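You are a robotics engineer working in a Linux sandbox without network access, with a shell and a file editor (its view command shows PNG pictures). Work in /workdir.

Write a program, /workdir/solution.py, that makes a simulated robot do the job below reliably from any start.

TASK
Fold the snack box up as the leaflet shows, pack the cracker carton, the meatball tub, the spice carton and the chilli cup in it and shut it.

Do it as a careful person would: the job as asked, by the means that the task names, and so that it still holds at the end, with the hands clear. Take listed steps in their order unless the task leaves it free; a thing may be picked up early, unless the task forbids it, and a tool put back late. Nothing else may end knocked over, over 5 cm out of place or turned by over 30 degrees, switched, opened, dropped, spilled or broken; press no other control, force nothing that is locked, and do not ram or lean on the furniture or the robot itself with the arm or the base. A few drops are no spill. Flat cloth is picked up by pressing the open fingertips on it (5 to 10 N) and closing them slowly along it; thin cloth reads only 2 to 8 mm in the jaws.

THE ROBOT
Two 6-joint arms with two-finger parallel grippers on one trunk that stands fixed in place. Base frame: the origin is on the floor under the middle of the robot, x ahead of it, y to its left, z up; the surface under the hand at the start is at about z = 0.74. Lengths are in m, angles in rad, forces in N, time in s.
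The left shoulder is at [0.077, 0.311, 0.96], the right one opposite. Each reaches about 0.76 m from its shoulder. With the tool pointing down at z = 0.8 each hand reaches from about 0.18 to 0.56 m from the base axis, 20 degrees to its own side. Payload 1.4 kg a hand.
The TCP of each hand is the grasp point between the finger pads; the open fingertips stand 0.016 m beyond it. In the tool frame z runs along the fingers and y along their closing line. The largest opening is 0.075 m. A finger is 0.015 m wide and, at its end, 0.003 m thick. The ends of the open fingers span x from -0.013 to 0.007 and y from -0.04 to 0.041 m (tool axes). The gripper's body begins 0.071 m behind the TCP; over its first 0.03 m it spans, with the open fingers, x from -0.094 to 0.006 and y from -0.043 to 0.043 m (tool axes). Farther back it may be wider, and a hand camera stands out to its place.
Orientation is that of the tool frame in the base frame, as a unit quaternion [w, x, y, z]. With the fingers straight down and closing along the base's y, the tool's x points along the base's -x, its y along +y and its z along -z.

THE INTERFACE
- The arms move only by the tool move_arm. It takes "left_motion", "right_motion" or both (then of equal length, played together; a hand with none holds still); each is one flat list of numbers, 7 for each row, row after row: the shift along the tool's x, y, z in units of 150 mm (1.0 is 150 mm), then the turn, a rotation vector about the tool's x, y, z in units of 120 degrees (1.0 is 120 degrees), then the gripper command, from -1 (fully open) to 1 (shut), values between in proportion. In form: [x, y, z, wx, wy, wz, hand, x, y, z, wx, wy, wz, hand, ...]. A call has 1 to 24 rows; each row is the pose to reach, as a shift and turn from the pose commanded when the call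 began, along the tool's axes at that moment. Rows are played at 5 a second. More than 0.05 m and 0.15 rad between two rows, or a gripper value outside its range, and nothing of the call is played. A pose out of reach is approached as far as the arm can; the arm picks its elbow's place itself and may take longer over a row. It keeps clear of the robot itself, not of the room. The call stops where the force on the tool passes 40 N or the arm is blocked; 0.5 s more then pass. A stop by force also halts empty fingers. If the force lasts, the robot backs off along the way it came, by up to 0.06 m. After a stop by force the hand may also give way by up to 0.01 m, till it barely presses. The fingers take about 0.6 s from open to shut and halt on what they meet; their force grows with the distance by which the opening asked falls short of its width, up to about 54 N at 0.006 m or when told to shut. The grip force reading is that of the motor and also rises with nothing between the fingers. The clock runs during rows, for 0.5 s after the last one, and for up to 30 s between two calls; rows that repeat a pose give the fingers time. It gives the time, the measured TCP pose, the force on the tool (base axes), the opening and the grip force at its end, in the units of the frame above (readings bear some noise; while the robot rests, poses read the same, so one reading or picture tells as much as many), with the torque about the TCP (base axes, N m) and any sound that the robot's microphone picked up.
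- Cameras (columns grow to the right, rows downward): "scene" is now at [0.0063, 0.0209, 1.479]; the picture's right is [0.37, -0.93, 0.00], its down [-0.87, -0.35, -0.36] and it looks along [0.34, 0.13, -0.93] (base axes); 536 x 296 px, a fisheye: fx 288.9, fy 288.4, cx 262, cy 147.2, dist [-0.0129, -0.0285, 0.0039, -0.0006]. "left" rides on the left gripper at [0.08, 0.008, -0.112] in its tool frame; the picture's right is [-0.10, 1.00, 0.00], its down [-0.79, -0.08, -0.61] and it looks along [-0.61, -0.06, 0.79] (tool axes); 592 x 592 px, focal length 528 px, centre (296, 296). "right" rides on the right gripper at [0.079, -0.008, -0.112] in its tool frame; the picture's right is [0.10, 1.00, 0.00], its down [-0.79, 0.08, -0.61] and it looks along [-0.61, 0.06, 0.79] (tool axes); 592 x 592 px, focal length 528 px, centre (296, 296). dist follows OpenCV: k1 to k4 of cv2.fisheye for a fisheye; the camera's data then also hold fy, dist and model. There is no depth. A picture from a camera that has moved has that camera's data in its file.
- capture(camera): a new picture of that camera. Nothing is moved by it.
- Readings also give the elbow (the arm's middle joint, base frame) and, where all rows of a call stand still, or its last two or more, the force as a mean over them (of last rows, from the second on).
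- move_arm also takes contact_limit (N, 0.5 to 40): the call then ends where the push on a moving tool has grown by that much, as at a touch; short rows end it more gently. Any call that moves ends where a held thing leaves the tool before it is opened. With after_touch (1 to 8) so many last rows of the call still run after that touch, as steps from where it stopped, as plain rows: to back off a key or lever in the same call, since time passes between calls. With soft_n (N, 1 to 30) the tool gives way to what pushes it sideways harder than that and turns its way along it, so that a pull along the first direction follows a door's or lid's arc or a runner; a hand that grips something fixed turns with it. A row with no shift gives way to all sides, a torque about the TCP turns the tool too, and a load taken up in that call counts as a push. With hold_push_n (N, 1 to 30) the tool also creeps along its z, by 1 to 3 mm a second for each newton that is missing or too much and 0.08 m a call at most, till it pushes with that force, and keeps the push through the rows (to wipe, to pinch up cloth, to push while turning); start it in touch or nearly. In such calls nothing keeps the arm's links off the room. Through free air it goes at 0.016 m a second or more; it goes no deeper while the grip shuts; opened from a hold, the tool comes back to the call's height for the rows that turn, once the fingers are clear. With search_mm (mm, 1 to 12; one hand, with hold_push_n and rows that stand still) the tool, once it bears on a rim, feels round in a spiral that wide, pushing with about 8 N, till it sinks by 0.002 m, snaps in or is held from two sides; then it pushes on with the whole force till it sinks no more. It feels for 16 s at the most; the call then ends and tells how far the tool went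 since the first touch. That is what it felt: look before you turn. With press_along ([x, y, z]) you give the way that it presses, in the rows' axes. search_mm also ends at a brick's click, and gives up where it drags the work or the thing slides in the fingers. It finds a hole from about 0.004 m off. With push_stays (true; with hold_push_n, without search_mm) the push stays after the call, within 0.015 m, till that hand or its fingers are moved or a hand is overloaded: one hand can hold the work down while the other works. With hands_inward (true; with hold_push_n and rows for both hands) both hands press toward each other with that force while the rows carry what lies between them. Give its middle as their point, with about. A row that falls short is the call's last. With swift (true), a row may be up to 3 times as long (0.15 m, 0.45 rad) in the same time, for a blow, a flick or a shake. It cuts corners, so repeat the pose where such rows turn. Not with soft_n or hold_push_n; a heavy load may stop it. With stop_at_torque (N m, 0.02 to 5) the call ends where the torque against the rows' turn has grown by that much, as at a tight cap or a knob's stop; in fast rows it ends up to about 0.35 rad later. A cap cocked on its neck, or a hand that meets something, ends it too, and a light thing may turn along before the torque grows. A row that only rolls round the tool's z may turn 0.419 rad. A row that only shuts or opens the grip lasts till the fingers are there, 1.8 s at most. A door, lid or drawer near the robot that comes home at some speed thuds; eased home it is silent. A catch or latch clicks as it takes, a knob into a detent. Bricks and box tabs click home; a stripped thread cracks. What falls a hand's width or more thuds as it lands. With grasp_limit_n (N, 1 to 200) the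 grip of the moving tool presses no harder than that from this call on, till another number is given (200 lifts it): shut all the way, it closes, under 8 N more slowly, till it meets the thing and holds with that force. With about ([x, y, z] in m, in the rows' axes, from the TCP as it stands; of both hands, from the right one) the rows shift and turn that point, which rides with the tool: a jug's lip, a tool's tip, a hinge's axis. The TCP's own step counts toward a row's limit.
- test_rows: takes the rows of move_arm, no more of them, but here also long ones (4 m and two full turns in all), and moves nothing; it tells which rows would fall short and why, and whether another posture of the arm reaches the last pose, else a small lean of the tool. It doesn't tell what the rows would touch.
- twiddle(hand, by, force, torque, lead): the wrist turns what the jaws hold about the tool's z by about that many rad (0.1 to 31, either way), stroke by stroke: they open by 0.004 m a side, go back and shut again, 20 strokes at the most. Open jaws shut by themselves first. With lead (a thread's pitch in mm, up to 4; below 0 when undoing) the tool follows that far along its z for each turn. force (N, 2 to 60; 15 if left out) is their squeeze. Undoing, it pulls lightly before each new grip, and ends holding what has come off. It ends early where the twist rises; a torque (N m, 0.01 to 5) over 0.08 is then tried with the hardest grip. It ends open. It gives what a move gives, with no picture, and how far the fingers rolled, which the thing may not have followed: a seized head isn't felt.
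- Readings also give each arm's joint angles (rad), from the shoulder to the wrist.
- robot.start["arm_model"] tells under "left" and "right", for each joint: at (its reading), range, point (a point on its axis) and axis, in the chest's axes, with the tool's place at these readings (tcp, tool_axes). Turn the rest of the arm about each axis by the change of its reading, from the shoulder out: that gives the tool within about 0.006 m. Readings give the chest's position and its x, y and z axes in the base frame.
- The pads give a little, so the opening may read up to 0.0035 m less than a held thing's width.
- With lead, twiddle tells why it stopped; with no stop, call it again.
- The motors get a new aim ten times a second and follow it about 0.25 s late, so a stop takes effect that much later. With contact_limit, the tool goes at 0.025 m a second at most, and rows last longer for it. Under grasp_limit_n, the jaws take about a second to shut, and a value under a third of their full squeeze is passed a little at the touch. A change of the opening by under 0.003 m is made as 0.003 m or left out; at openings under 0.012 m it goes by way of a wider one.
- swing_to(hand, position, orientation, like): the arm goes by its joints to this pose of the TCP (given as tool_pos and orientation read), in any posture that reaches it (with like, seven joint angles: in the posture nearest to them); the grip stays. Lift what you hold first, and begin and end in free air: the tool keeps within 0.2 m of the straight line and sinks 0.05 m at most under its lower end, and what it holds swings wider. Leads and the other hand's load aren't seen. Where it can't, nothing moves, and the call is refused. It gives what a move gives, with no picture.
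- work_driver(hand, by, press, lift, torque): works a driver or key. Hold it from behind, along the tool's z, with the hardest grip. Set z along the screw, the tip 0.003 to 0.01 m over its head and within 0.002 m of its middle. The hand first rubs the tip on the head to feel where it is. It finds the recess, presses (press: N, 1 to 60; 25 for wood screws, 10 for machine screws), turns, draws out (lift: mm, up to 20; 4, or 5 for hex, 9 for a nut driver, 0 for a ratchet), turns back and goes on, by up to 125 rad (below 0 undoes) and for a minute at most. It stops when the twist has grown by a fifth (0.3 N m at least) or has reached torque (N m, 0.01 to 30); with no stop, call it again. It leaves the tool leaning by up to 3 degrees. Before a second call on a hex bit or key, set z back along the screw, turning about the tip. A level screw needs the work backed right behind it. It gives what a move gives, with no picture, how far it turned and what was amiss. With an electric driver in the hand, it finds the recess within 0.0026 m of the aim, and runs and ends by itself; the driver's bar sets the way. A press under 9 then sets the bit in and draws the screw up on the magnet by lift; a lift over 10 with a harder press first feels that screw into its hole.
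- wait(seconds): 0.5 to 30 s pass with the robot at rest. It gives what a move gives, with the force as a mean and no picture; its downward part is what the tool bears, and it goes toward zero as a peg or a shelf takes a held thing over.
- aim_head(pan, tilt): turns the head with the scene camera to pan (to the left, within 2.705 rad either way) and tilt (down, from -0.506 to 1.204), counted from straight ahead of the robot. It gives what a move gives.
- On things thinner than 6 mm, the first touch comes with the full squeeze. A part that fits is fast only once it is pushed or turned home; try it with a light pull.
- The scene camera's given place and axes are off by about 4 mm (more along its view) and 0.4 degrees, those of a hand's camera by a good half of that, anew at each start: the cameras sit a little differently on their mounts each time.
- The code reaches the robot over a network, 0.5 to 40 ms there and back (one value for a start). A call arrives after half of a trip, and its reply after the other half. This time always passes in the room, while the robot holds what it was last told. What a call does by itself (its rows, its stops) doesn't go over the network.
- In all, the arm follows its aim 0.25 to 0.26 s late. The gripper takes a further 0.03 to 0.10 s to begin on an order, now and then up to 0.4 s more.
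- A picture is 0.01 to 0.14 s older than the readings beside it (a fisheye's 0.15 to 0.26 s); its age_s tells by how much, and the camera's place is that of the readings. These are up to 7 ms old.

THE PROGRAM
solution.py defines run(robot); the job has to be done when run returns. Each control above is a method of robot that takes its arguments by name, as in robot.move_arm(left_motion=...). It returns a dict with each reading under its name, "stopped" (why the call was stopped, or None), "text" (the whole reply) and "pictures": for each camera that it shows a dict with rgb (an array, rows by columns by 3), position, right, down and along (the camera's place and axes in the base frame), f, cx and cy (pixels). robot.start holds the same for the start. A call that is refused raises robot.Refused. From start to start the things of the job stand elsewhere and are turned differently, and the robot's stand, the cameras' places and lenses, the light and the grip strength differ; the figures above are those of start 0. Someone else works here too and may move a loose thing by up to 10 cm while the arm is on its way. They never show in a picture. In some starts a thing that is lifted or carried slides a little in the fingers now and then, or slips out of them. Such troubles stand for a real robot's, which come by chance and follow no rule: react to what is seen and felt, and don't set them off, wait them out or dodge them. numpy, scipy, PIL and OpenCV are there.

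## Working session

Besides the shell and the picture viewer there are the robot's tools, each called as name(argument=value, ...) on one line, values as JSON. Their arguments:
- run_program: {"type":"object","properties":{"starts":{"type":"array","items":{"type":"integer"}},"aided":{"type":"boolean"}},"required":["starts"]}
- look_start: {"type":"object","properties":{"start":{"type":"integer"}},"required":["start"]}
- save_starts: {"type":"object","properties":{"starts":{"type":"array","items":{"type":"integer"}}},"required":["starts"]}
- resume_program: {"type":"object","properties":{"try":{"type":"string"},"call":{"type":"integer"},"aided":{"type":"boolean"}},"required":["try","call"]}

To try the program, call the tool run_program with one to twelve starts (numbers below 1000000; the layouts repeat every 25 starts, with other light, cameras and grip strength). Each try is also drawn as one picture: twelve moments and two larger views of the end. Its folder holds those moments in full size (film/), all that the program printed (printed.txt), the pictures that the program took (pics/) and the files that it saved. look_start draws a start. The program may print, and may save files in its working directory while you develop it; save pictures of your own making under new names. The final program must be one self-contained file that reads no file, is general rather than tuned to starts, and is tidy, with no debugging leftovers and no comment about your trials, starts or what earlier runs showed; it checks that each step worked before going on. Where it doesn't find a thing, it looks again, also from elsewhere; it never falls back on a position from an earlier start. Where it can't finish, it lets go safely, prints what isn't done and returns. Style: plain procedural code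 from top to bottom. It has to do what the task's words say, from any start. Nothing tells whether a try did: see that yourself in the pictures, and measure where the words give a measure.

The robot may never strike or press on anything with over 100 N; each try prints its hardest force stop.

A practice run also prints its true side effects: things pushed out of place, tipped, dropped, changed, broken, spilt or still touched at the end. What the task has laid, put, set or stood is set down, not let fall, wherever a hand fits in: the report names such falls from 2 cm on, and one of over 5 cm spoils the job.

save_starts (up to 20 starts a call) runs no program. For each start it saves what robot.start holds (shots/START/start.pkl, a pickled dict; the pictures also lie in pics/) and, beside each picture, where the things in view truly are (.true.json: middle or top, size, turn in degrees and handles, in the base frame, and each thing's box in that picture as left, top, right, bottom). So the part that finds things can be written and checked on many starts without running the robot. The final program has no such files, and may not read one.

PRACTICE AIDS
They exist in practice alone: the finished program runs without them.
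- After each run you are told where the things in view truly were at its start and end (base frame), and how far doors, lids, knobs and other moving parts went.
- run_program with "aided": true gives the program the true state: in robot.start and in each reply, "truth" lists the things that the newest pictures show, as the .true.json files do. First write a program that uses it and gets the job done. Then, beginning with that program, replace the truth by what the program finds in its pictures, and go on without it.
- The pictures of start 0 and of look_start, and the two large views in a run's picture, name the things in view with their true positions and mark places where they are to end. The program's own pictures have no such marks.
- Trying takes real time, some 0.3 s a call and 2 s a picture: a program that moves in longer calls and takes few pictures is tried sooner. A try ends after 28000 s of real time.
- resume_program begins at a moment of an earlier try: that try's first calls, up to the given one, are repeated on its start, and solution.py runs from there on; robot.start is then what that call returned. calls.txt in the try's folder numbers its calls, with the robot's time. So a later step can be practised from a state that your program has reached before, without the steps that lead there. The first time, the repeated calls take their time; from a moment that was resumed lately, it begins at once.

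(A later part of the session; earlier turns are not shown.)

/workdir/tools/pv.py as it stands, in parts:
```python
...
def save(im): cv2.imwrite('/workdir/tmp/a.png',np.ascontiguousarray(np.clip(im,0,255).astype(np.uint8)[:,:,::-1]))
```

run_program(starts=[99,100,101,102,103,104,105,106,107,108,109,110])

```text
start 99: the program ran to its end; ended at 1947 s after 915 calls; force stops 0; side effects: none; picture: runs/135_start99/film.png
truly, at the start (base frame, m): snack box middle [0.42, -0.139, 0.741], turned -168.0 degrees; cracker carton middle [0.324, 0.212, 0.761], turned 93.0 degrees; snack box inside top [0.421, -0.141, 0.743], turned -168.0 degrees; meatball tub middle [0.531, 0.161, 0.762], turned 93.0 degrees; spice carton middle [0.402, 0.155, 0.76], turned 93.0 degrees; chilli cup middle [0.463, 0.233, 0.761], turned 93.0 degrees; snack box right side middle [0.307, -0.164, 0.741], turned to 0.0 degrees (shut 90.0, open 0.0); snack box right front ear middle [0.284, -0.059, 0.741], turned to -0.0 degrees (shut 90.0, open 0.0); goods board middle [0.43, 0.192, 0.746], turned 93.0 degrees; snack box front wall middle [0.398, -0.035, 0.741], turned to -0.0 degrees (shut 90.0, open 0.0); snack box right back ear middle [0.329, -0.267, 0.741], turned to 0.0 degrees (shut 90.0, open 0.0); snack box wall top middle [0.392, -0.008, 0.741], turned to -0.0 degrees (shut 90.0, open 0.0); snack box inner wall middle [0.386, 0.019, 0.741], turned to 0.0 degrees (shut 90.0, open 0.0); snack box back wall middle [0.443, -0.243, 0.741], turned to -0.0 degrees (shut 90.0, open 0.0); snack box left side middle [0.534, -0.115, 0.741], turned to 0.0 degrees (shut 90.0, open 0.0); snack box left front ear middle [0.511, -0.01, 0.741], turned to -0.0 degrees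 (shut 90.0, open 0.0)
truly, at the end (base frame, m): snack box middle [0.374, -0.157, 0.741], turned -176.0 degrees; cracker carton middle [0.337, -0.195, 0.755], turned 94.0 degrees; snack box inside top [0.374, -0.159, 0.743], turned -176.0 degrees; meatball tub middle [0.415, -0.196, 0.756], turned 69.0 degrees; spice carton middle [0.414, -0.132, 0.754], turned 5.0 degrees; chilli cup middle [0.336, -0.135, 0.755], turned 30.0 degrees; goods board middle [0.43, 0.192, 0.746], turned 93.0 degrees; snack box right back ear middle [0.317, -0.24, 0.766], turned to 89.4 degrees (shut 90.0, open 0.0)
truly, parts that move: snack box right side turns from 90 (shut) to 0 (open) degrees: 0 at the start, 0 to 141.8 on the way, 89.7 at the end; snack box right front ear turns from 90 (shut) to 0 (open) degrees: -0 at the start, -10.2 to 115.8 on the way, 89.6 at the end; snack box front wall turns from 90 (shut) to 0 (open) degrees: -0 at the start, -0.1 to 91.2 on the way, 89.4 at the end; snack box right back ear turns from 90 (shut) to 0 (open) degrees: 0 at the start, -10.3 to 172 on the way, 89.4 at the end; snack box wall top turns from 90 (shut) to 0 (open) degrees: -0 at the start, -0.1 to 96.8 on the way, 86.6 at the end; snack box inner wall turns from 90 (shut) to 0 (open) degrees: 0 at the start, 0 to 109.2 on the way, 92.5 at the end; snack box back wall turns from 90 (shut) to 0 (open) degrees: -0 at the start, -2.1 to 90.5 on the way, 87.6 at the end; snack box left side turns from 90 (shut) to 0 (open) degrees: 0 at the start, 0 to 142.7 on the way, 89.8 at the end
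Trying again: the fingertips did not catch the back ear
The box is folded, packed and shut.

start 100: the program ran to its end; ended at 1844 s after 882 calls; force stops 0; side effects: none; picture: runs/135_start100/film.png
truly, at the start (base frame, m): snack box middle [0.38, -0.217, 0.742], turned 157.0 degrees; cracker carton middle [0.412, 0.238, 0.761], turned 27.0 degrees; snack box inside top [0.379, -0.219, 0.743], turned 157.0 degrees; meatball tub middle [0.452, 0.028, 0.763], turned 27.0 degrees; spice carton middle [0.392, 0.144, 0.761], turned 27.0 degrees; chilli cup middle [0.489, 0.12, 0.761], turned 27.0 degrees; snack box right front ear middle [0.315, -0.073, 0.741], turned to -0.0 degrees (shut 90.0, open 0.0); snack box right side middle [0.273, -0.172, 0.741], turned to 0.0 degrees (shut 90.0, open 0.0); goods board middle [0.437, 0.133, 0.746], turned 27.0 degrees; snack box front wall middle [0.421, -0.119, 0.742], turned to 0.0 degrees (shut 90.0, open 0.0); snack box wall top middle [0.432, -0.094, 0.742], turned to -0.0 degrees (shut 90.0, open 0.0); snack box inner wall middle [0.443, -0.068, 0.741], turned to -0.0 degrees (shut 90.0, open 0.0); snack box right back ear middle [0.232, -0.27, 0.741], turned to 0.0 degrees (shut 90.0, open 0.0); snack box back wall middle [0.339, -0.315, 0.742], turned to -0.0 degrees (shut 90.0, open 0.0); snack box left front ear middle [0.529, -0.163, 0.742], turned to -0.0 degrees (shut 90.0, open 0.0); snack box left side middle [0.487, -0.263, 0.742], turned to -0.0 degrees (shut 90.0, open 0.0)
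truly, at the end (base frame, m): snack box middle [0.378, -0.153, 0.741], turned -176.0 degrees; cracker carton middle [0.341, -0.191, 0.755], turned -85.0 degrees; snack box inside top [0.378, -0.155, 0.743], turned -176.0 degrees; meatball tub middle [0.417, -0.189, 0.756], turned -18.0 degrees; spice carton middle [0.417, -0.127, 0.754], turned 4.0 degrees; chilli cup middle [0.337, -0.126, 0.755], turned -21.0 degrees; snack box right back ear middle [0.32, -0.236, 0.766], turned to 89.5 degrees (shut 90.0, open 0.0)
truly, parts that move: snack box right front ear turns from 90 (shut) to 0 (open) degrees: -0 at the start, -10.6 to 114.9 on the way, 89.6 at the end; snack box right side turns from 90 (shut) to 0 (open) degrees: 0 at the start, 0 to 141.8 on the way, 89.7 at the end; snack box front wall turns from 90 (shut) to 0 (open) degrees: 0 at the start, -0.6 to 90.6 on the way, 89.4 at the end; snack box wall top turns from 90 (shut) to 0 (open) degrees: -0 at the start, -0.1 to 97.3 on the way, 84.1 at the end; snack box inner wall turns from 90 (shut) to 0 (open) degrees: -0 at the start, -0 to 108.4 on the way, 95.1 at the end; snack box right back ear turns from 90 (shut) to 0 (open) degrees: 0 at the start, -10.8 to 172 on the way, 89.5 at the end; snack box back wall turns from 90 (shut) to 0 (open) degrees: -0 at the start, -2.5 to 90.5 on the way, 87.6 at the end; snack box left front ear turns from 90 (shut) to 0 (open) degrees: -0 at the start, -12.2 to 115.8 on the way, 89.6 at the end
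The box is folded, packed and shut.

start 101: the program ran to its end; ended at 1937 s after 914 calls; force stops 0; side effects: none; picture: runs/135_start101/film.png
truly, at the start (base frame, m): snack box middle [0.396, -0.327, 0.741], turned -175.0 degrees; cracker carton middle [0.386, 0.115, 0.761], turned 101.0 degrees; snack box inside top [0.396, -0.328, 0.743], turned -175.0 degrees; meatball tub middle [0.599, 0.094, 0.762], turned 101.0 degrees; spice carton middle [0.471, 0.07, 0.76], turned 101.0 degrees; chilli cup middle [0.521, 0.155, 0.761], turned 101.0 degrees; snack box inner wall middle [0.383, -0.165, 0.741], turned to 0.0 degrees (shut 90.0, open 0.0); snack box wall top middle [0.386, -0.193, 0.741], turned to -0.0 degrees (shut 90.0, open 0.0); snack box right front ear middle [0.272, -0.229, 0.741], turned to -0.0 degrees (shut 90.0, open 0.0); snack box front wall middle [0.388, -0.221, 0.741], turned to -0.0 degrees (shut 90.0, open 0.0); snack box right side middle [0.28, -0.336, 0.741], turned to 0.0 degrees (shut 90.0, open 0.0); snack box left front ear middle [0.503, -0.21, 0.741], turned to -0.0 degrees (shut 90.0, open 0.0); snack box left side middle [0.512, -0.317, 0.741], turned to 0.0 degrees (shut 90.0, open 0.0); goods board middle [0.494, 0.11, 0.746], turned 101.0 degrees; snack box right back ear middle [0.289, -0.441, 0.741], turned to 0.0 degrees (shut 90.0, open 0.0); snack box back wall middle [0.405, -0.432, 0.741], turned to -0.0 degrees (shut 90.0, open 0.0)
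truly, at the end (base frame, m): snack box middle [0.376, -0.149, 0.741], turned -176.0 degrees; cracker carton middle [0.34, -0.186, 0.755], turned 94.0 degrees; snack box inside top [0.377, -0.151, 0.743], turned -176.0 degrees; meatball tub middle [0.414, -0.185, 0.756], turned 52.0 degrees; spice carton middle [0.416, -0.119, 0.754], turned 4.0 degrees; chilli cup middle [0.335, -0.122, 0.755], turned 44.0 degrees; snack box right back ear middle [0.318, -0.232, 0.766], turned to 89.6 degrees (shut 90.0, open 0.0)
truly, parts that move: snack box inner wall turns from 90 (shut) to 0 (open) degrees: 0 at the start, 0 to 109.8 on the way, 97.1 at the end; snack box wall top turns from 90 (shut) to 0 (open) degrees: -0 at the start, -0.2 to 97.1 on the way, 82 at the end; snack box right front ear turns from 90 (shut) to 0 (open) degrees: -0 at the start, -12.9 to 115.4 on the way, 89.6 at the end; snack box front wall turns from 90 (shut) to 0 (open) degrees: -0 at the start, -1.6 to 91 on the way, 89.5 at the end; snack box right side turns from 90 (shut) to 0 (open) degrees: 0 at the start, 0 to 143.1 on the way, 89.7 at the end; snack box left front ear turns from 90 (shut) to 0 (open) degrees: -0 at the start, -11 to 116.1 on the way, 89.6 at the end; snack box left side turns from 90 (shut) to 0 (open) degrees: 0 at the start, 0 to 142.1 on the way, 90.6 at the end; snack box right back ear turns from 90 (shut) to 0 (open) degrees: 0 at the start, -13.1 to 172 on the way, 89.6 at the end
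The box is folded, packed and shut.

start 102: the program ran to its end; ended at 1913 s after 897 calls; force stops 0; side effects: none; picture: runs/135_start102/film.png
truly, at the start (base frame, m): snack box middle [0.458, -0.087, 0.741], turned -168.0 degrees; cracker carton middle [0.523, 0.216, 0.761], turned -153.0 degrees; snack box inside top [0.458, -0.088, 0.743], turned -168.0 degrees; meatball tub middle [0.483, 0.426, 0.762], turned -153.0 degrees; spice carton middle [0.542, 0.31, 0.76], turned -153.0 degrees; chilli cup middle [0.445, 0.334, 0.761], turned -153.0 degrees; snack box right front ear middle [0.322, -0.006, 0.741], turned to -0.0 degrees (shut 90.0, open 0.0); snack box right side middle [0.344, -0.111, 0.741], turned to 0.0 degrees (shut 90.0, open 0.0); snack box front wall middle [0.436, 0.017, 0.741], turned to -0.0 degrees (shut 90.0, open 0.0); snack box wall top middle [0.43, 0.044, 0.741], turned to -0.0 degrees (shut 90.0, open 0.0); snack box inner wall middle [0.424, 0.071, 0.741], turned to 0.0 degrees (shut 90.0, open 0.0); snack box right back ear middle [0.367, -0.214, 0.741], turned to 0.0 degrees (shut 90.0, open 0.0); snack box back wall middle [0.48, -0.191, 0.741], turned to -0.0 degrees (shut 90.0, open 0.0); snack box left front ear middle [0.549, 0.043, 0.741], turned to -0.0 degrees (shut 90.0, open 0.0); goods board middle [0.497, 0.321, 0.746], turned -153.0 degrees; snack box left side middle [0.572, -0.062, 0.741], turned to 0.0 degrees (shut 90.0, open 0.0)
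truly, at the end (base frame, m): snack box middle [0.379, -0.157, 0.741], turned -176.0 degrees; cracker carton middle [0.343, -0.194, 0.755], turned 94.0 degrees; snack box inside top [0.38, -0.159, 0.743], turned -176.0 degrees; meatball tub middle [0.422, -0.196, 0.756], turned 143.0 degrees; spice carton middle [0.419, -0.13, 0.754], turned -173.0 degrees; chilli cup middle [0.341, -0.132, 0.755], turned 124.0 degrees; goods board middle [0.497, 0.321, 0.746], turned -153.0 degrees; snack box right back ear middle [0.321, -0.24, 0.766], turned to 89.5 degrees (shut 90.0, open 0.0)
truly, parts that move: snack box right front ear turns from 90 (shut) to 0 (open) degrees: -0 at the start, -15.7 to 115 on the way, 89.6 at the end; snack box right side turns from 90 (shut) to 0 (open) degrees: 0 at the start, 0 to 144.4 on the way, 89.7 at the end; snack box front wall turns from 90 (shut) to 0 (open) degrees: -0 at the start, -0.4 to 90.8 on the way, 89.4 at the end; snack box wall top turns from 90 (shut) to 0 (open) degrees: -0 at the start, -0.1 to 97.2 on the way, 86.1 at the end; snack box inner wall turns from 90 (shut) to 0 (open) degrees: 0 at the start, 0 to 105.8 on the way, 93 at the end; snack box right back ear turns from 90 (shut) to 0 (open) degrees: 0 at the start, -15.8 to 172 on the way, 89.5 at the end; snack box back wall turns from 90 (shut) to 0 (open) degrees: -0 at the start, -2.5 to 90.6 on the way, 87.6 at the end; snack box left front ear turns from 90 (shut) to 0 (open) degrees: -0 at the start, -10.9 to 116 on the way, 89.6 at the end
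The box is folded, packed and shut.

start 103: the program ran to its end; ended at 2107 s after 974 calls; force stops 0; side effects: none; picture: runs/135_start103/film.png
truly, at the start (base frame, m): snack box middle [0.348, -0.163, 0.741], turned -177.0 degrees; cracker carton middle [0.586, 0.137, 0.761], turned -99.0 degrees; snack box inside top [0.348, -0.165, 0.743], turned -177.0 degrees; meatball tub middle [0.393, 0.229, 0.762], turned -99.0 degrees; spice carton middle [0.521, 0.208, 0.76], turned -99.0 degrees; chilli cup middle [0.445, 0.144, 0.761], turned -99.0 degrees; snack box front wall middle [0.343, -0.057, 0.741], turned to -0.0 degrees (shut 90.0, open 0.0); snack box right side middle [0.232, -0.169, 0.741], turned to 0.0 degrees (shut 90.0, open 0.0); snack box right front ear middle [0.227, -0.062, 0.741], turned to -0.0 degrees (shut 90.0, open 0.0); snack box wall top middle [0.342, -0.029, 0.741], turned to -0.0 degrees (shut 90.0, open 0.0); snack box inner wall middle [0.341, -0.002, 0.741], turned to -0.0 degrees (shut 90.0, open 0.0); snack box back wall middle [0.354, -0.269, 0.741], turned to -0.0 degrees (shut 90.0, open 0.0); snack box right back ear middle [0.238, -0.275, 0.741], turned to 0.0 degrees (shut 90.0, open 0.0); snack box left side middle [0.464, -0.158, 0.741], turned to 0.0 degrees (shut 90.0, open 0.0); snack box left front ear middle [0.459, -0.05, 0.741], turned to -0.0 degrees (shut 90.0, open 0.0); snack box left back ear middle [0.469, -0.263, 0.741], turned to 0.0 degrees (shut 90.0, open 0.0)
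truly, at the end (base frame, m): snack box middle [0.357, -0.164, 0.741], turned -176.0 degrees; cracker carton middle [0.32, -0.203, 0.755], turned -170.0 degrees; snack box inside top [0.357, -0.166, 0.743], turned -176.0 degrees; meatball tub middle [0.4, -0.201, 0.756], turned -159.0 degrees; spice carton middle [0.4, -0.137, 0.754], turned -176.0 degrees; chilli cup middle [0.321, -0.14, 0.755], turned -146.0 degrees; snack box right back ear middle [0.298, -0.247, 0.766], turned to 89.6 degrees (shut 90.0, open 0.0)
truly, parts that move: snack box front wall turns from 90 (shut) to 0 (open) degrees: -0 at the start, -1.7 to 90.9 on the way, 89.4 at the end; snack box right side turns from 90 (shut) to 0 (open) degrees: 0 at the start, 0 to 144 on the way, 89.7 at the end; snack box right front ear turns from 90 (shut) to 0 (open) degrees: -0 at the start, -14.8 to 115.1 on the way, 89.6 at the end; snack box wall top turns from 90 (shut) to 0 (open) degrees: -0 at the start, -0.1 to 97 on the way, 84.7 at the end; snack box inner wall turns from 90 (shut) to 0 (open) degrees: -0 at the start, -0 to 108.2 on the way, 94.4 at the end; snack box back wall turns from 90 (shut) to 0 (open) degrees: -0 at the start, -2.3 to 90.5 on the way, 87.6 at the end; snack box right back ear turns from 90 (shut) to 0 (open) degrees: 0 at the start, -15 to 172 on the way, 89.6 at the end; snack box left side turns from 90 (shut) to 0 (open) degrees: 0 at the start, 0 to 142.5 on the way, 89.7 at the end
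The box is folded, packed and shut.

start 104: the program ran to its end; ended at 2108 s after 982 calls; force stops 0; side effects: none; picture: runs/135_start104/film.png
truly, at the start (base frame, m): snack box middle [0.392, -0.187, 0.741], turned -180.0 degrees; cracker carton middle [0.344, 0.103, 0.761], turned 144.0 degrees; snack box inside top [0.392, -0.188, 0.743], turned -180.0 degrees; meatball tub middle [0.513, 0.233, 0.762], turned 144.0 degrees; spice carton middle [0.437, 0.128, 0.76], turned 144.0 degrees; chilli cup middle [0.414, 0.225, 0.761], turned 144.0 degrees; snack box right side middle [0.275, -0.187, 0.741], turned to 0.0 degrees (shut 90.0, open 0.0); snack box right front ear middle [0.275, -0.08, 0.741], turned to -0.0 degrees (shut 90.0, open 0.0); snack box front wall middle [0.391, -0.08, 0.741], turned to -0.0 degrees (shut 90.0, open 0.0); snack box wall top middle [0.391, -0.053, 0.741], turned to -0.0 degrees (shut 90.0, open 0.0); snack box inner wall middle [0.391, -0.025, 0.741], turned to -0.0 degrees (shut 90.0, open 0.0); snack box right back ear middle [0.276, -0.293, 0.741], turned to 0.0 degrees (shut 90.0, open 0.0); snack box back wall middle [0.392, -0.293, 0.741], turned to -0.0 degrees (shut 90.0, open 0.0); snack box left side middle [0.508, -0.186, 0.741], turned to 0.0 degrees (shut 90.0, open 0.0); snack box left front ear middle [0.507, -0.079, 0.741], turned to -0.0 degrees (shut 90.0, open 0.0); snack box left back ear middle [0.508, -0.292, 0.741], turned to 0.0 degrees (shut 90.0, open 0.0)
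truly, at the end (base frame, m): snack box middle [0.388, -0.141, 0.741], turned -177.0 degrees; cracker carton middle [0.349, -0.176, 0.755], turned 93.0 degrees; snack box inside top [0.388, -0.143, 0.743], turned -177.0 degrees; meatball tub middle [0.425, -0.176, 0.756], turned 78.0 degrees; spice carton middle [0.424, -0.104, 0.754], turned 93.0 degrees; chilli cup middle [0.346, -0.114, 0.755], turned 79.0 degrees; snack box right back ear middle [0.328, -0.223, 0.766], turned to 89.5 degrees (shut 90.0, open 0.0); goods board middle [0.426, 0.173, 0.746], turned 144.0 degrees
truly, parts that move: snack box right side turns from 90 (shut) to 0 (open) degrees: 0 at the start, 0 to 142.6 on the way, 89.7 at the end; snack box right front ear turns from 90 (shut) to 0 (open) degrees: -0 at the start, -12 to 115.6 on the way, 89.6 at the end; snack box front wall turns from 90 (shut) to 0 (open) degrees: -0 at the start, -1.6 to 91.1 on the way, 89.4 at the end; snack box wall top turns from 90 (shut) to 0 (open) degrees: -0 at the start, -0.2 to 96.8 on the way, 84.8 at the end; snack box inner wall turns from 90 (shut) to 0 (open) degrees: -0 at the start, -0 to 108.6 on the way, 94.3 at the end; snack box right back ear turns from 90 (shut) to 0 (open) degrees: 0 at the start, -12.2 to 172 on the way, 89.5 at the end; snack box back wall turns from 90 (shut) to 0 (open) degrees: -0 at the start, -1.7 to 90.5 on the way, 87.6 at the end; snack box left side turns from 90 (shut) to 0 (open) degrees: 0 at the start, -0.1 to 142.5 on the way, 89.7 at the end
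The box is folded, packed and shut.

start 105: the program ran to its end; ended at 1857 s after 893 calls; force stops 0; side effects: none; picture: runs/135_start105/film.png
truly, at the start (base frame, m): snack box middle [0.527, -0.183, 0.741], turned 151.0 degrees; cracker carton middle [0.509, 0.14, 0.761], turned 173.0 degrees; meatball tub middle [0.593, 0.336, 0.762], turned 173.0 degrees; spice carton middle [0.578, 0.207, 0.76], turned 173.0 degrees; chilli cup middle [0.511, 0.281, 0.761], turned 173.0 degrees; snack box right side middle [0.426, -0.127, 0.741], turned to 0.0 degrees (shut 90.0, open 0.0); snack box right back ear middle [0.375, -0.219, 0.741], turned to 0.0 degrees (shut 90.0, open 0.0); snack box right front ear middle [0.478, -0.033, 0.741], turned to -0.0 degrees (shut 90.0, open 0.0); snack box right lid wing middle [0.333, -0.316, 0.741], turned to 0.0 degrees (shut 90.0, open 0.0); snack box back wall middle [0.476, -0.276, 0.741], turned to -0.0 degrees (shut 90.0, open 0.0); snack box front wall middle [0.579, -0.09, 0.741], turned to -0.0 degrees (shut 90.0, open 0.0); snack box wall top middle [0.592, -0.066, 0.741], turned to -0.0 degrees (shut 90.0, open 0.0); snack box inner wall middle [0.606, -0.042, 0.741], turned to 0.0 degrees (shut 90.0, open 0.0); snack box lid middle [0.427, -0.364, 0.741], turned to 0.0 degrees (shut 90.0, open 0.0); snack box left side middle [0.629, -0.239, 0.741], turned to 0.0 degrees (shut 90.0, open 0.0); snack box left back ear middle [0.578, -0.332, 0.741], turned to 0.0 degrees (shut 90.0, open 0.0)
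truly, at the end (base frame, m): snack box middle [0.373, -0.151, 0.741], turned -176.0 degrees; cracker carton middle [0.334, -0.189, 0.755], turned 94.0 degrees; snack box inside top [0.373, -0.153, 0.743], turned -176.0 degrees; meatball tub middle [0.408, -0.182, 0.756], turned 64.0 degrees; spice carton middle [0.408, -0.123, 0.754], turned 94.0 degrees; chilli cup middle [0.331, -0.122, 0.755], turned 20.0 degrees; snack box right back ear middle [0.314, -0.233, 0.766], turned to 89.6 degrees (shut 90.0, open 0.0)
truly, parts that move: snack box right side turns from 90 (shut) to 0 (open) degrees: 0 at the start, -0.1 to 142.2 on the way, 89.7 at the end; snack box right back ear turns from 90 (shut) to 0 (open) degrees: 0 at the start, -11.4 to 172 on the way, 89.6 at the end; snack box right front ear turns from 90 (shut) to 0 (open) degrees: -0 at the start, -11.2 to 115.3 on the way, 89.6 at the end; snack box right lid wing turns from 90 (shut) to 0 (open) degrees: 0 at the start, 0 to 172 on the way, 88.9 at the end; snack box back wall turns from 90 (shut) to 0 (open) degrees: -0 at the start, -2.4 to 90.6 on the way, 87.6 at the end; snack box front wall turns from 90 (shut) to 0 (open) degrees: -0 at the start, -1.5 to 90.6 on the way, 89.5 at the end; snack box wall top turns from 90 (shut) to 0 (open) degrees: -0 at the start, -0.1 to 96.5 on the way, 83.1 at the end; snack box inner wall turns from 90 (shut) to 0 (open) degrees: 0 at the start, 0 to 110 on the way, 96 at the end
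The box is folded, packed and shut.

start 106: the program ran to its end; ended at 1934 s after 912 calls; force stops 1, the hardest at 40 N; side effects: none; picture: runs/135_start106/film.png
truly, at the start (base frame, m): snack box middle [0.338, -0.075, 0.741], turned -160.0 degrees; cracker carton middle [0.463, 0.372, 0.761], turned 5.0 degrees; snack box inside top [0.338, -0.077, 0.743], turned -160.0 degrees; meatball tub middle [0.42, 0.163, 0.762], turned 5.0 degrees; spice carton middle [0.409, 0.292, 0.76], turned 5.0 degrees; chilli cup middle [0.489, 0.234, 0.761], turned 5.0 degrees; snack box front wall middle [0.301, 0.024, 0.741], turned to -0.0 degrees (shut 90.0, open 0.0); snack box wall top middle [0.291, 0.05, 0.741], turned to -0.0 degrees (shut 90.0, open 0.0); snack box right front ear middle [0.191, -0.015, 0.741], turned to -0.0 degrees (shut 90.0, open 0.0); snack box inner wall middle [0.281, 0.076, 0.741], turned to 0.0 degrees (shut 90.0, open 0.0); snack box right side middle [0.229, -0.116, 0.741], turned to 0.0 degrees (shut 90.0, open 0.0); snack box left front ear middle [0.409, 0.066, 0.741], turned to -0.0 degrees (shut 90.0, open 0.0); snack box left side middle [0.447, -0.035, 0.741], turned to 0.0 degrees (shut 90.0, open 0.0); snack box back wall middle [0.375, -0.175, 0.741], turned to -0.0 degrees (shut 90.0, open 0.0); snack box right back ear middle [0.266, -0.215, 0.741], turned to 0.0 degrees (shut 90.0, open 0.0); goods board middle [0.447, 0.265, 0.746], turned 5.0 degrees
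truly, at the end (base frame, m): snack box middle [0.376, -0.161, 0.741], turned -175.0 degrees; cracker carton middle [0.339, -0.193, 0.755], turned -85.0 degrees; snack box inside top [0.376, -0.162, 0.743], turned -175.0 degrees; meatball tub middle [0.414, -0.193, 0.756], turned -88.0 degrees; spice carton middle [0.412, -0.125, 0.754], turned -84.0 degrees; chilli cup middle [0.332, -0.127, 0.755], turned -60.0 degrees; goods board middle [0.447, 0.265, 0.746], turned 5.0 degrees; snack box right back ear middle [0.319, -0.245, 0.766], turned to 89.5 degrees (shut 90.0, open 0.0)
truly, parts that move: snack box front wall turns from 90 (shut) to 0 (open) degrees: -0 at the start, -0.1 to 90.7 on the way, 89.5 at the end; snack box wall top turns from 90 (shut) to 0 (open) degrees: -0 at the start, -0.1 to 98 on the way, 83.4 at the end; snack box right front ear turns from 90 (shut) to 0 (open) degrees: -0 at the start, -9.2 to 107.1 on the way, 89.6 at the end; snack box inner wall turns from 90 (shut) to 0 (open) degrees: 0 at the start, 0 to 106.7 on the way, 96.5 at the end; snack box right side turns from 90 (shut) to 0 (open) degrees: 0 at the start, 0 to 141.2 on the way, 89.6 at the end; snack box left front ear turns from 90 (shut) to 0 (open) degrees: -0 at the start, -11.8 to 116 on the way, 89.6 at the end; snack box left side turns from 90 (shut) to 0 (open) degrees: 0 at the start, 0 to 142.7 on the way, 89.6 at the end; snack box back wall turns from 90 (shut) to 0 (open) degrees: -0 at the start, -1.8 to 90.6 on the way, 87.5 at the end
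Trying again: the left arm stopped: stopped in row 1 (left hand): the force on the tool passed its limit at 40 N (the readings are from after the stop); the commanded pose is now the measured one
The box is folded, packed and shut.

start 107: the program ran to its end; ended at 1878 s after 887 calls; force stops 0; side effects: none; picture: runs/135_start107/film.png
truly, at the start (base frame, m): snack box middle [0.42, -0.213, 0.741], turned -171.0 degrees; cracker carton middle [0.431, 0.198, 0.761], turned 98.0 degrees; snack box inside top [0.421, -0.215, 0.743], turned -171.0 degrees; meatball tub middle [0.642, 0.168, 0.762], turned 98.0 degrees; spice carton middle [0.513, 0.149, 0.76], turned 98.0 degrees; chilli cup middle [0.567, 0.233, 0.761], turned 98.0 degrees; snack box right front ear middle [0.289, -0.124, 0.741], turned to -0.0 degrees (shut 90.0, open 0.0); goods board middle [0.538, 0.188, 0.746], turned 98.0 degrees; snack box inner wall middle [0.396, -0.054, 0.741], turned to -0.0 degrees (shut 90.0, open 0.0); snack box wall top middle [0.4, -0.081, 0.741], turned to -0.0 degrees (shut 90.0, open 0.0); snack box front wall middle [0.404, -0.108, 0.741], turned to -0.0 degrees (shut 90.0, open 0.0); snack box right side middle [0.305, -0.231, 0.741], turned to 0.0 degrees (shut 90.0, open 0.0); snack box right back ear middle [0.321, -0.335, 0.741], turned to 0.0 degrees (shut 90.0, open 0.0); snack box left front ear middle [0.519, -0.09, 0.741], turned to -0.0 degrees (shut 90.0, open 0.0); snack box back wall middle [0.436, -0.318, 0.741], turned to -0.0 degrees (shut 90.0, open 0.0); snack box left side middle [0.535, -0.196, 0.741], turned to 0.0 degrees (shut 90.0, open 0.0)
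truly, at the end (base frame, m): snack box middle [0.377, -0.15, 0.741], turned -175.0 degrees; cracker carton middle [0.34, -0.186, 0.755], turned 95.0 degrees; snack box inside top [0.377, -0.152, 0.743], turned -175.0 degrees; meatball tub middle [0.415, -0.182, 0.756], turned 35.0 degrees; spice carton middle [0.414, -0.12, 0.754], turned 5.0 degrees; chilli cup middle [0.334, -0.12, 0.755], turned 34.0 degrees; snack box right back ear middle [0.319, -0.234, 0.766], turned to 89.6 degrees (shut 90.0, open 0.0)
truly, parts that move: snack box right front ear turns from 90 (shut) to 0 (open) degrees: -0 at the start, -16.5 to 105.8 on the way, 89.6 at the end; snack box inner wall turns from 90 (shut) to 0 (open) degrees: -0 at the start, -0 to 108.6 on the way, 97.1 at the end; snack box wall top turns from 90 (shut) to 0 (open) degrees: -0 at the start, -0.2 to 96.9 on the way, 82.1 at the end; snack box front wall turns from 90 (shut) to 0 (open) degrees: -0 at the start, -1.6 to 90.9 on the way, 89.5 at the end; snack box right side turns from 90 (shut) to 0 (open) degrees: 0 at the start, 0 to 144.6 on the way, 89.7 at the end; snack box right back ear turns from 90 (shut) to 0 (open) degrees: 0 at the start, -16.6 to 172 on the way, 89.6 at the end; snack box left front ear turns from 90 (shut) to 0 (open) degrees: -0 at the start, -11.7 to 115.6 on the way, 89.6 at the end; snack box back wall turns from 90 (shut) to 0 (open) degrees: -0 at the start, -2.4 to 90.5 on the way, 87.6 at the end
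The box is folded, packed and shut.

start 108: the program ran to its end; ended at 1928 s after 915 calls; force stops 0; side effects: none; picture: runs/135_start108/film.png
truly, at the start (base frame, m): snack box middle [0.458, -0.253, 0.741], turned -170.0 degrees; cracker carton middle [0.439, 0.182, 0.761], turned 70.0 degrees; snack box inside top [0.458, -0.255, 0.743], turned -170.0 degrees; meatball tub middle [0.611, 0.056, 0.762], turned 70.0 degrees; spice carton middle [0.489, 0.1, 0.76], turned 70.0 degrees; chilli cup middle [0.575, 0.148, 0.761], turned 70.0 degrees; snack box right front ear middle [0.324, -0.168, 0.741], turned to -0.0 degrees (shut 90.0, open 0.0); snack box right side middle [0.343, -0.274, 0.741], turned to 0.0 degrees (shut 90.0, open 0.0); snack box front wall middle [0.439, -0.149, 0.741], turned to -0.0 degrees (shut 90.0, open 0.0); snack box wall top middle [0.434, -0.121, 0.741], turned to -0.0 degrees (shut 90.0, open 0.0); snack box inner wall middle [0.429, -0.094, 0.741], turned to -0.0 degrees (shut 90.0, open 0.0); snack box right back ear middle [0.362, -0.378, 0.741], turned to 0.0 degrees (shut 90.0, open 0.0); snack box back wall middle [0.477, -0.358, 0.741], turned to -0.0 degrees (shut 90.0, open 0.0); snack box left front ear middle [0.553, -0.127, 0.741], turned to -0.0 degrees (shut 90.0, open 0.0); snack box left side middle [0.572, -0.232, 0.741], turned to 0.0 degrees (shut 90.0, open 0.0); snack box right lid wing middle [0.391, -0.479, 0.741], turned to 0.0 degrees (shut 90.0, open 0.0)
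truly, at the end (base frame, m): snack box middle [0.365, -0.152, 0.741], turned -176.0 degrees; cracker carton middle [0.328, -0.191, 0.755], turned -86.0 degrees; snack box inside top [0.365, -0.154, 0.743], turned -176.0 degrees; meatball tub middle [0.404, -0.189, 0.756], turned 22.0 degrees; spice carton middle [0.401, -0.126, 0.754], turned 4.0 degrees; chilli cup middle [0.324, -0.127, 0.755], turned 22.0 degrees; snack box right back ear middle [0.307, -0.235, 0.766], turned to 89.5 degrees (shut 90.0, open 0.0)
truly, parts that move: snack box right front ear turns from 90 (shut) to 0 (open) degrees: -0 at the start, -8.3 to 115.6 on the way, 89.6 at the end; snack box right side turns from 90 (shut) to 0 (open) degrees: 0 at the start, 0 to 140.7 on the way, 89.7 at the end; snack box front wall turns from 90 (shut) to 0 (open) degrees: -0 at the start, -1.9 to 91 on the way, 89.4 at the end; snack box wall top turns from 90 (shut) to 0 (open) degrees: -0 at the start, -0.4 to 97.3 on the way, 86.2 at the end; snack box inner wall turns from 90 (shut) to 0 (open) degrees: -0 at the start, -0.2 to 108.5 on the way, 93 at the end; snack box right back ear turns from 90 (shut) to 0 (open) degrees: 0 at the start, -8.4 to 172 on the way, 89.5 at the end; snack box back wall turns from 90 (shut) to 0 (open) degrees: -0 at the start, -2.3 to 90.5 on the way, 87.6 at the end; snack box left front ear turns from 90 (shut) to 0 (open) degrees: -0 at the start, -12.6 to 115.7 on the way, 89.6 at the end
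Trying again: the fingertips did not catch the back ear
The box is folded, packed and shut.

start 109: the program ran to its end; ended at 1892 s after 902 calls; force stops 0; side effects: none; picture: runs/135_start109/film.png
truly, at the start (base frame, m): snack box middle [0.341, -0.143, 0.741], turned -165.0 degrees; cracker carton middle [0.436, 0.145, 0.761], turned 178.0 degrees; snack box inside top [0.341, -0.145, 0.743], turned -165.0 degrees; meatball tub middle [0.502, 0.348, 0.762], turned 178.0 degrees; spice carton middle [0.498, 0.218, 0.76], turned 178.0 degrees; chilli cup middle [0.425, 0.285, 0.761], turned 178.0 degrees; snack box front wall middle [0.313, -0.04, 0.741], turned to -0.0 degrees (shut 90.0, open 0.0); snack box wall top middle [0.306, -0.014, 0.741], turned to -0.0 degrees (shut 90.0, open 0.0); snack box inner wall middle [0.299, 0.013, 0.741], turned to 0.0 degrees (shut 90.0, open 0.0); snack box left front ear middle [0.425, -0.009, 0.741], turned to -0.0 degrees (shut 90.0, open 0.0); snack box right front ear middle [0.201, -0.069, 0.741], turned to -0.0 degrees (shut 90.0, open 0.0); snack box left side middle [0.453, -0.113, 0.741], turned to 0.0 degrees (shut 90.0, open 0.0); snack box right side middle [0.229, -0.173, 0.741], turned to 0.0 degrees (shut 90.0, open 0.0); snack box back wall middle [0.368, -0.246, 0.741], turned to -0.0 degrees (shut 90.0, open 0.0); snack box left back ear middle [0.48, -0.215, 0.741], turned to 0.0 degrees (shut 90.0, open 0.0); snack box right back ear middle [0.256, -0.275, 0.741], turned to 0.0 degrees (shut 90.0, open 0.0)
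truly, at the end (base frame, m): snack box middle [0.379, -0.149, 0.741], turned -175.0 degrees; cracker carton middle [0.344, -0.194, 0.755], turned 95.0 degrees; snack box inside top [0.38, -0.151, 0.743], turned -175.0 degrees; meatball tub middle [0.421, -0.189, 0.756], turned 100.0 degrees; spice carton middle [0.418, -0.124, 0.754], turned 95.0 degrees; chilli cup middle [0.341, -0.128, 0.755], turned 115.0 degrees; goods board middle [0.464, 0.249, 0.746], turned 178.0 degrees; snack box right back ear middle [0.322, -0.233, 0.766], turned to 89.6 degrees (shut 90.0, open 0.0)
truly, parts that move: snack box front wall turns from 90 (shut) to 0 (open) degrees: -0 at the start, -0.9 to 91.7 on the way, 89.5 at the end; snack box wall top turns from 90 (shut) to 0 (open) degrees: -0 at the start, -0.1 to 97.1 on the way, 83.2 at the end; snack box inner wall turns from 90 (shut) to 0 (open) degrees: 0 at the start, 0 to 108.6 on the way, 95.9 at the end; snack box left front ear turns from 90 (shut) to 0 (open) degrees: -0 at the start, -12.2 to 115.7 on the way, 89.6 at the end; snack box right front ear turns from 90 (shut) to 0 (open) degrees: -0 at the start, -12.9 to 115 on the way, 89.6 at the end; snack box left side turns from 90 (shut) to 0 (open) degrees: 0 at the start, 0 to 142.9 on the way, 89.7 at the end; snack box right side turns from 90 (shut) to 0 (open) degrees: 0 at the start, 0 to 143.1 on the way, 89.7 at the end; snack box back wall turns from 90 (shut) to 0 (open) degrees: -0 at the start, -2.6 to 90.6 on the way, 87.6 at the end
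The box is folded, packed and shut.

start 110: the program ran to its end; ended at 1930 s after 912 calls; force stops 0; side effects: none; picture: runs/135_start110/film.png
truly, at the start (base frame, m): snack box middle [0.435, -0.17, 0.741], turned 175.0 degrees; cracker carton middle [0.682, 0.206, 0.761], turned -81.0 degrees; meatball tub middle [0.47, 0.232, 0.762], turned -81.0 degrees; spice carton middle [0.598, 0.253, 0.76], turned -81.0 degrees; chilli cup middle [0.547, 0.168, 0.761], turned -81.0 degrees; snack box right front ear middle [0.329, -0.053, 0.741], turned to -0.0 degrees (shut 90.0, open 0.0); snack box right side middle [0.319, -0.16, 0.741], turned to 0.0 degrees (shut 90.0, open 0.0); snack box right back ear middle [0.309, -0.265, 0.741], turned to 0.0 degrees (shut 90.0, open 0.0); snack box front wall middle [0.444, -0.065, 0.741], turned to -0.0 degrees (shut 90.0, open 0.0); snack box wall top middle [0.447, -0.037, 0.741], turned to -0.0 degrees (shut 90.0, open 0.0); snack box inner wall middle [0.449, -0.009, 0.741], turned to 0.0 degrees (shut 90.0, open 0.0); snack box back wall middle [0.425, -0.276, 0.741], turned to -0.0 degrees (shut 90.0, open 0.0); snack box right lid wing middle [0.31, -0.37, 0.741], turned to 0.0 degrees (shut 90.0, open 0.0); snack box left front ear middle [0.56, -0.074, 0.741], turned to -0.0 degrees (shut 90.0, open 0.0); snack box left side middle [0.55, -0.181, 0.741], turned to 0.0 degrees (shut 90.0, open 0.0); snack box lid middle [0.415, -0.377, 0.741], turned to 0.0 degrees (shut 90.0, open 0.0)
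truly, at the end (base frame, m): snack box middle [0.379, -0.153, 0.741], turned -176.0 degrees; cracker carton middle [0.343, -0.193, 0.755], turned -176.0 degrees; snack box inside top [0.379, -0.155, 0.743], turned -176.0 degrees; meatball tub middle [0.418, -0.192, 0.756], turned 156.0 degrees; spice carton middle [0.416, -0.129, 0.754], turned -176.0 degrees; chilli cup middle [0.337, -0.124, 0.755], turned -128.0 degrees; snack box right back ear middle [0.321, -0.236, 0.766], turned to 89.5 degrees (shut 90.0, open 0.0)
truly, parts that move: snack box right front ear turns from 90 (shut) to 0 (open) degrees: -0 at the start, -0.6 to 115.7 on the way, 89.6 at the end; snack box right side turns from 90 (shut) to 0 (open) degrees: 0 at the start, 0 to 131.1 on the way, 89.7 at the end; snack box right back ear turns from 90 (shut) to 0 (open) degrees: 0 at the start, -2.2 to 172 on the way, 89.5 at the end; snack box front wall turns from 90 (shut) to 0 (open) degrees: -0 at the start, -1.4 to 90.6 on the way, 89.4 at the end; snack box wall top turns from 90 (shut) to 0 (open) degrees: -0 at the start, -0.1 to 97.4 on the way, 84.9 at the end; snack box inner wall turns from 90 (shut) to 0 (open) degrees: 0 at the start, 0 to 108.8 on the way, 94.2 at the end; snack box back wall turns from 90 (shut) to 0 (open) degrees: -0 at the start, -2.1 to 90.5 on the way, 87.6 at the end; snack box right lid wing turns from 90 (shut) to 0 (open) degrees: 0 at the start, -2 to 172 on the way, 93.3 at the end
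Trying again: the right or left arm stopped: stopped in row 19 (left hand): the arm was blocked (hand on something outside); the commanded pose is now the measured one
The box is folded, packed and shut.
```

```bash
cd /workdir
python - <<'EOF'
from PIL import Image, ImageDraw
import glob
ims=[]
for s in range(99,111):
    f=sorted(glob.glob(f'runs/135_start{s}/pics/*scene.png'), key=lambda p:int(p.split('/')[-1].split('_')[0]))[-1]
    im=Image.open(f).convert('RGB'); ImageDraw.Draw(im).text((4,4),f'{s} {f.split("/")[-1]}',fill=(255,255,0)); ims.append(im)
w,h=ims[0].size
sheet=Image.new('RGB',(3*w,4*h))
for i,im in enumerate(ims): sheet.paste(im.resize((w,h)),((i%3)*w,(i//3)*h))
sheet.save('tmp/sheet135.png')
EOF
for s in 106 110; do echo == $s; grep -n "swing_to" runs/135_start$s/calls.txt | cut -c1-150; done
```

```text
== 106
1:1 0.8 s swing_to
2:2 1.5 s swing_to
832:832 1803.0 s swing_to
833:833 1803.7 s swing_to
== 110
1:1 0.8 s swing_to
2:2 1.5 s swing_to
156:156 344.3 s swing_to
157:157 345.0 s swing_to
379:379 782.0 s swing_to
380:380 782.8 s swing_to
```

View /workdir/tmp/sheet135.png

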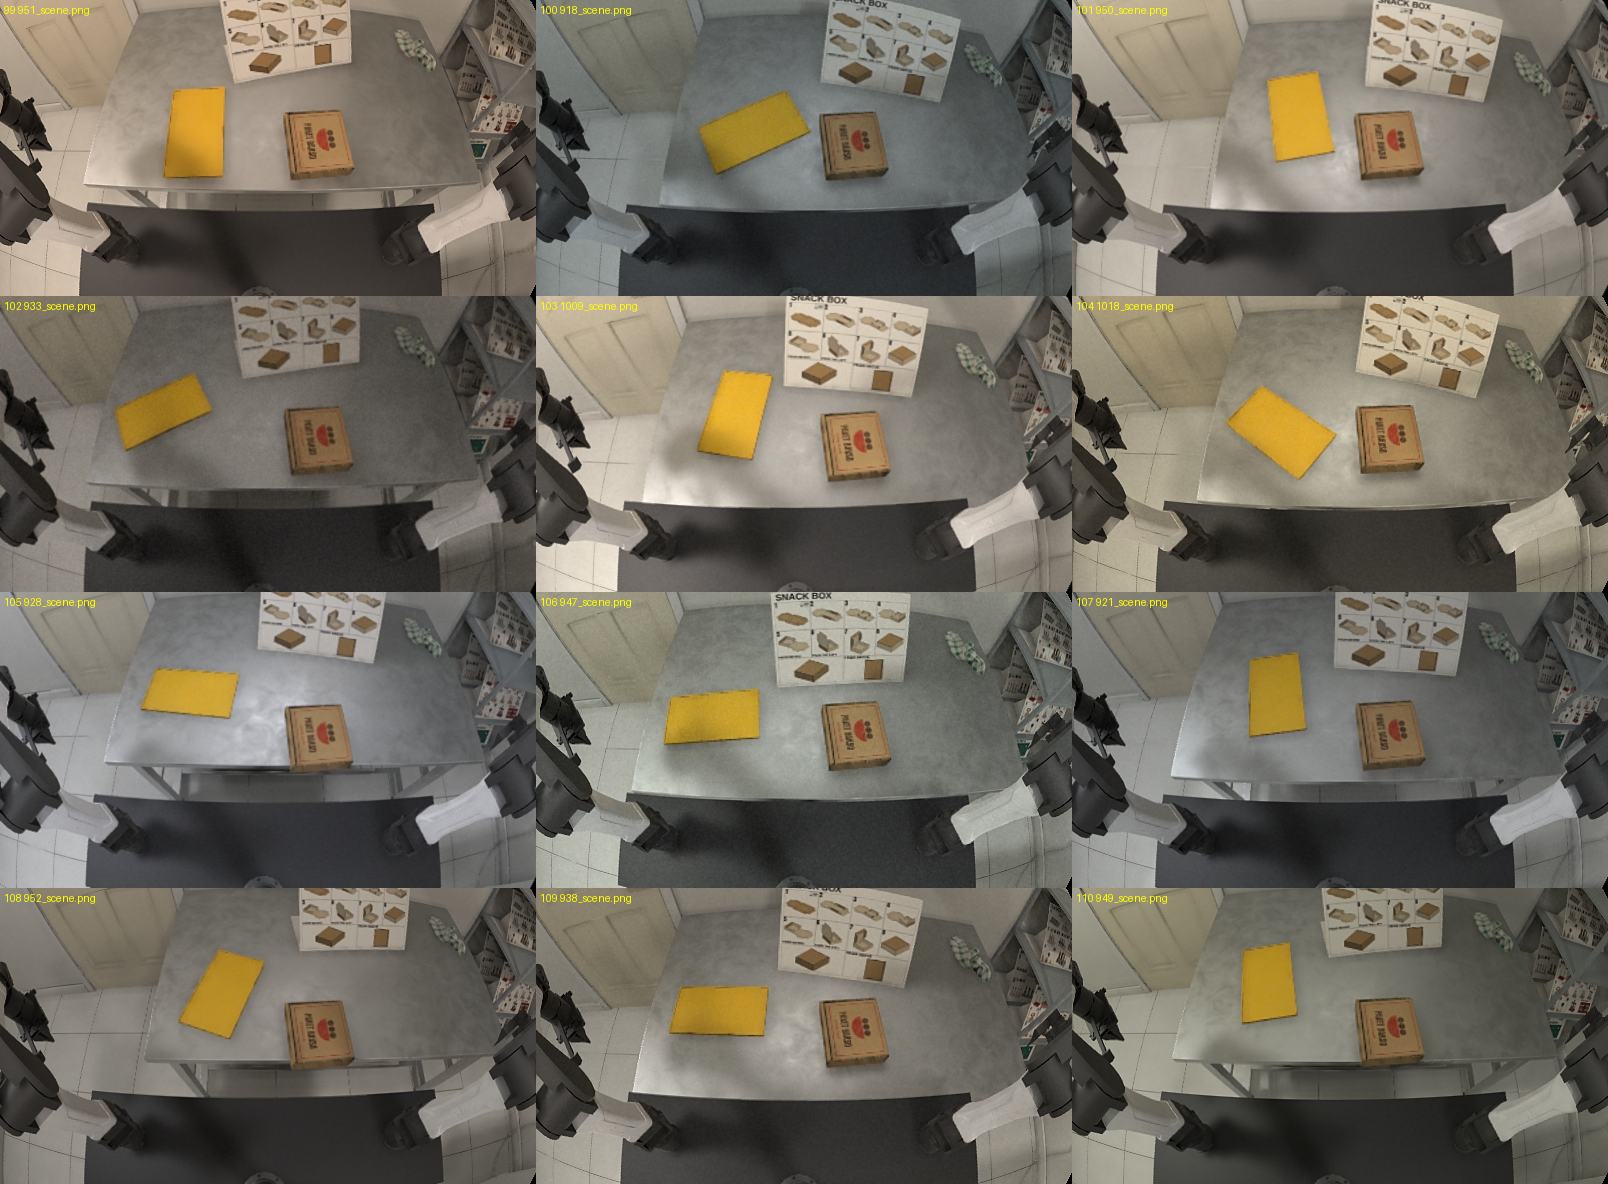

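```bash
cd /workdir && for s in 106 110; do echo == $s; cat runs/135_start$s/printed.txt; done; sed -n 812,836p runs/135_start106/calls.txt; ls runs/135_start106/pics | awk -F_ '$1>=835 && $1<=885' | grep png; echo; sed -n 148,157p runs/135_start110/calls.txt; sed -n 368,380p runs/135_start110/calls.txt; for s in $(seq 87 98); do echo $s $(grep -c swing_to runs/134_start$s/calls.txt) $(grep -c Trying runs/134_start$s/printed.txt); done;  for s in $(seq 99 110); do echo $s $(grep -c swing_to runs/135_start$s/calls.txt) $(grep -c Trying runs/135_start$s/printed.txt); done
```

```text
== 106
Trying again: the left arm stopped: stopped in row 1 (left hand): the force on the tool passed its limit at 40 N (the readings are from after the stop); the commanded pose is now the measured one
The box is folded, packed and shut.
== 110
Trying again: the right or left arm stopped: stopped in row 19 (left hand): the arm was blocked (hand on something outside); the commanded pose is now the measured one
The box is folded, packed and shut.
812 1766.3 s capture
813 1769.9 s move_arm
814 1769.9 s capture
815 1773.9 s move_arm
816 1773.9 s capture
817 1776.3 s move_arm
818 1776.3 s capture
819 1779.3 s move_arm
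820 1779.4 s capture
821 1784.8 s move_arm
822 1785.6 s move_arm
823 1787.7 s move_arm
824 1791.7 s move_arm
825 1791.7 s capture
826 1792.9 s move_arm
827 1797.9 s move_arm
828 1798.0 s capture
829 1798.9 s move_arm
830 1801.0 s move_arm
831 1802.2 s move_arm
832 1803.0 s swing_to
833 1803.7 s swing_to
834 1805.0 s move_arm
835 1806.3 s move_arm
836 1810.9 s move_arm
835_left.png
840_scene.png
847_left.png
849_left.png
851_left.png
853_left.png
855_left.png
860_scene.png
863_scene.png
873_scene.png
876_right.png
879_right.png
883_scene.png
885_scene.png

148 325.6 s move_arm
149 327.7 s move_arm
150 328.4 s move_arm
151 329.3 s move_arm
152 331.1 s move_arm
153 335.5 s move_arm
154 338.6 s move_arm
155 343.5 s move_arm
156 344.3 s swing_to
157 345.0 s swing_to
368 770.5 s move_arm
369 771.4 s move_arm
370 772.4 s move_arm
371 773.6 s move_arm
372 774.5 s move_arm
373 775.5 s move_arm
374 776.2 s move_arm
375 777.5 s move_arm
376 778.4 s move_arm
377 779.6 s move_arm
378 780.8 s move_arm
379 782.0 s swing_to
380 782.8 s swing_to
87 4 1
88 2 1
89 2 0
90 2 0
91 2 0
92 2 1
93 2 1
94 2 0
95 2 0
96 2 0
97 2 0
98 2 0
99 2 1
100 2 0
101 2 0
102 2 0
103 2 0
104 2 0
105 2 0
106 4 1
107 4 0
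108 2 1
109 2 0
110 6 1
```

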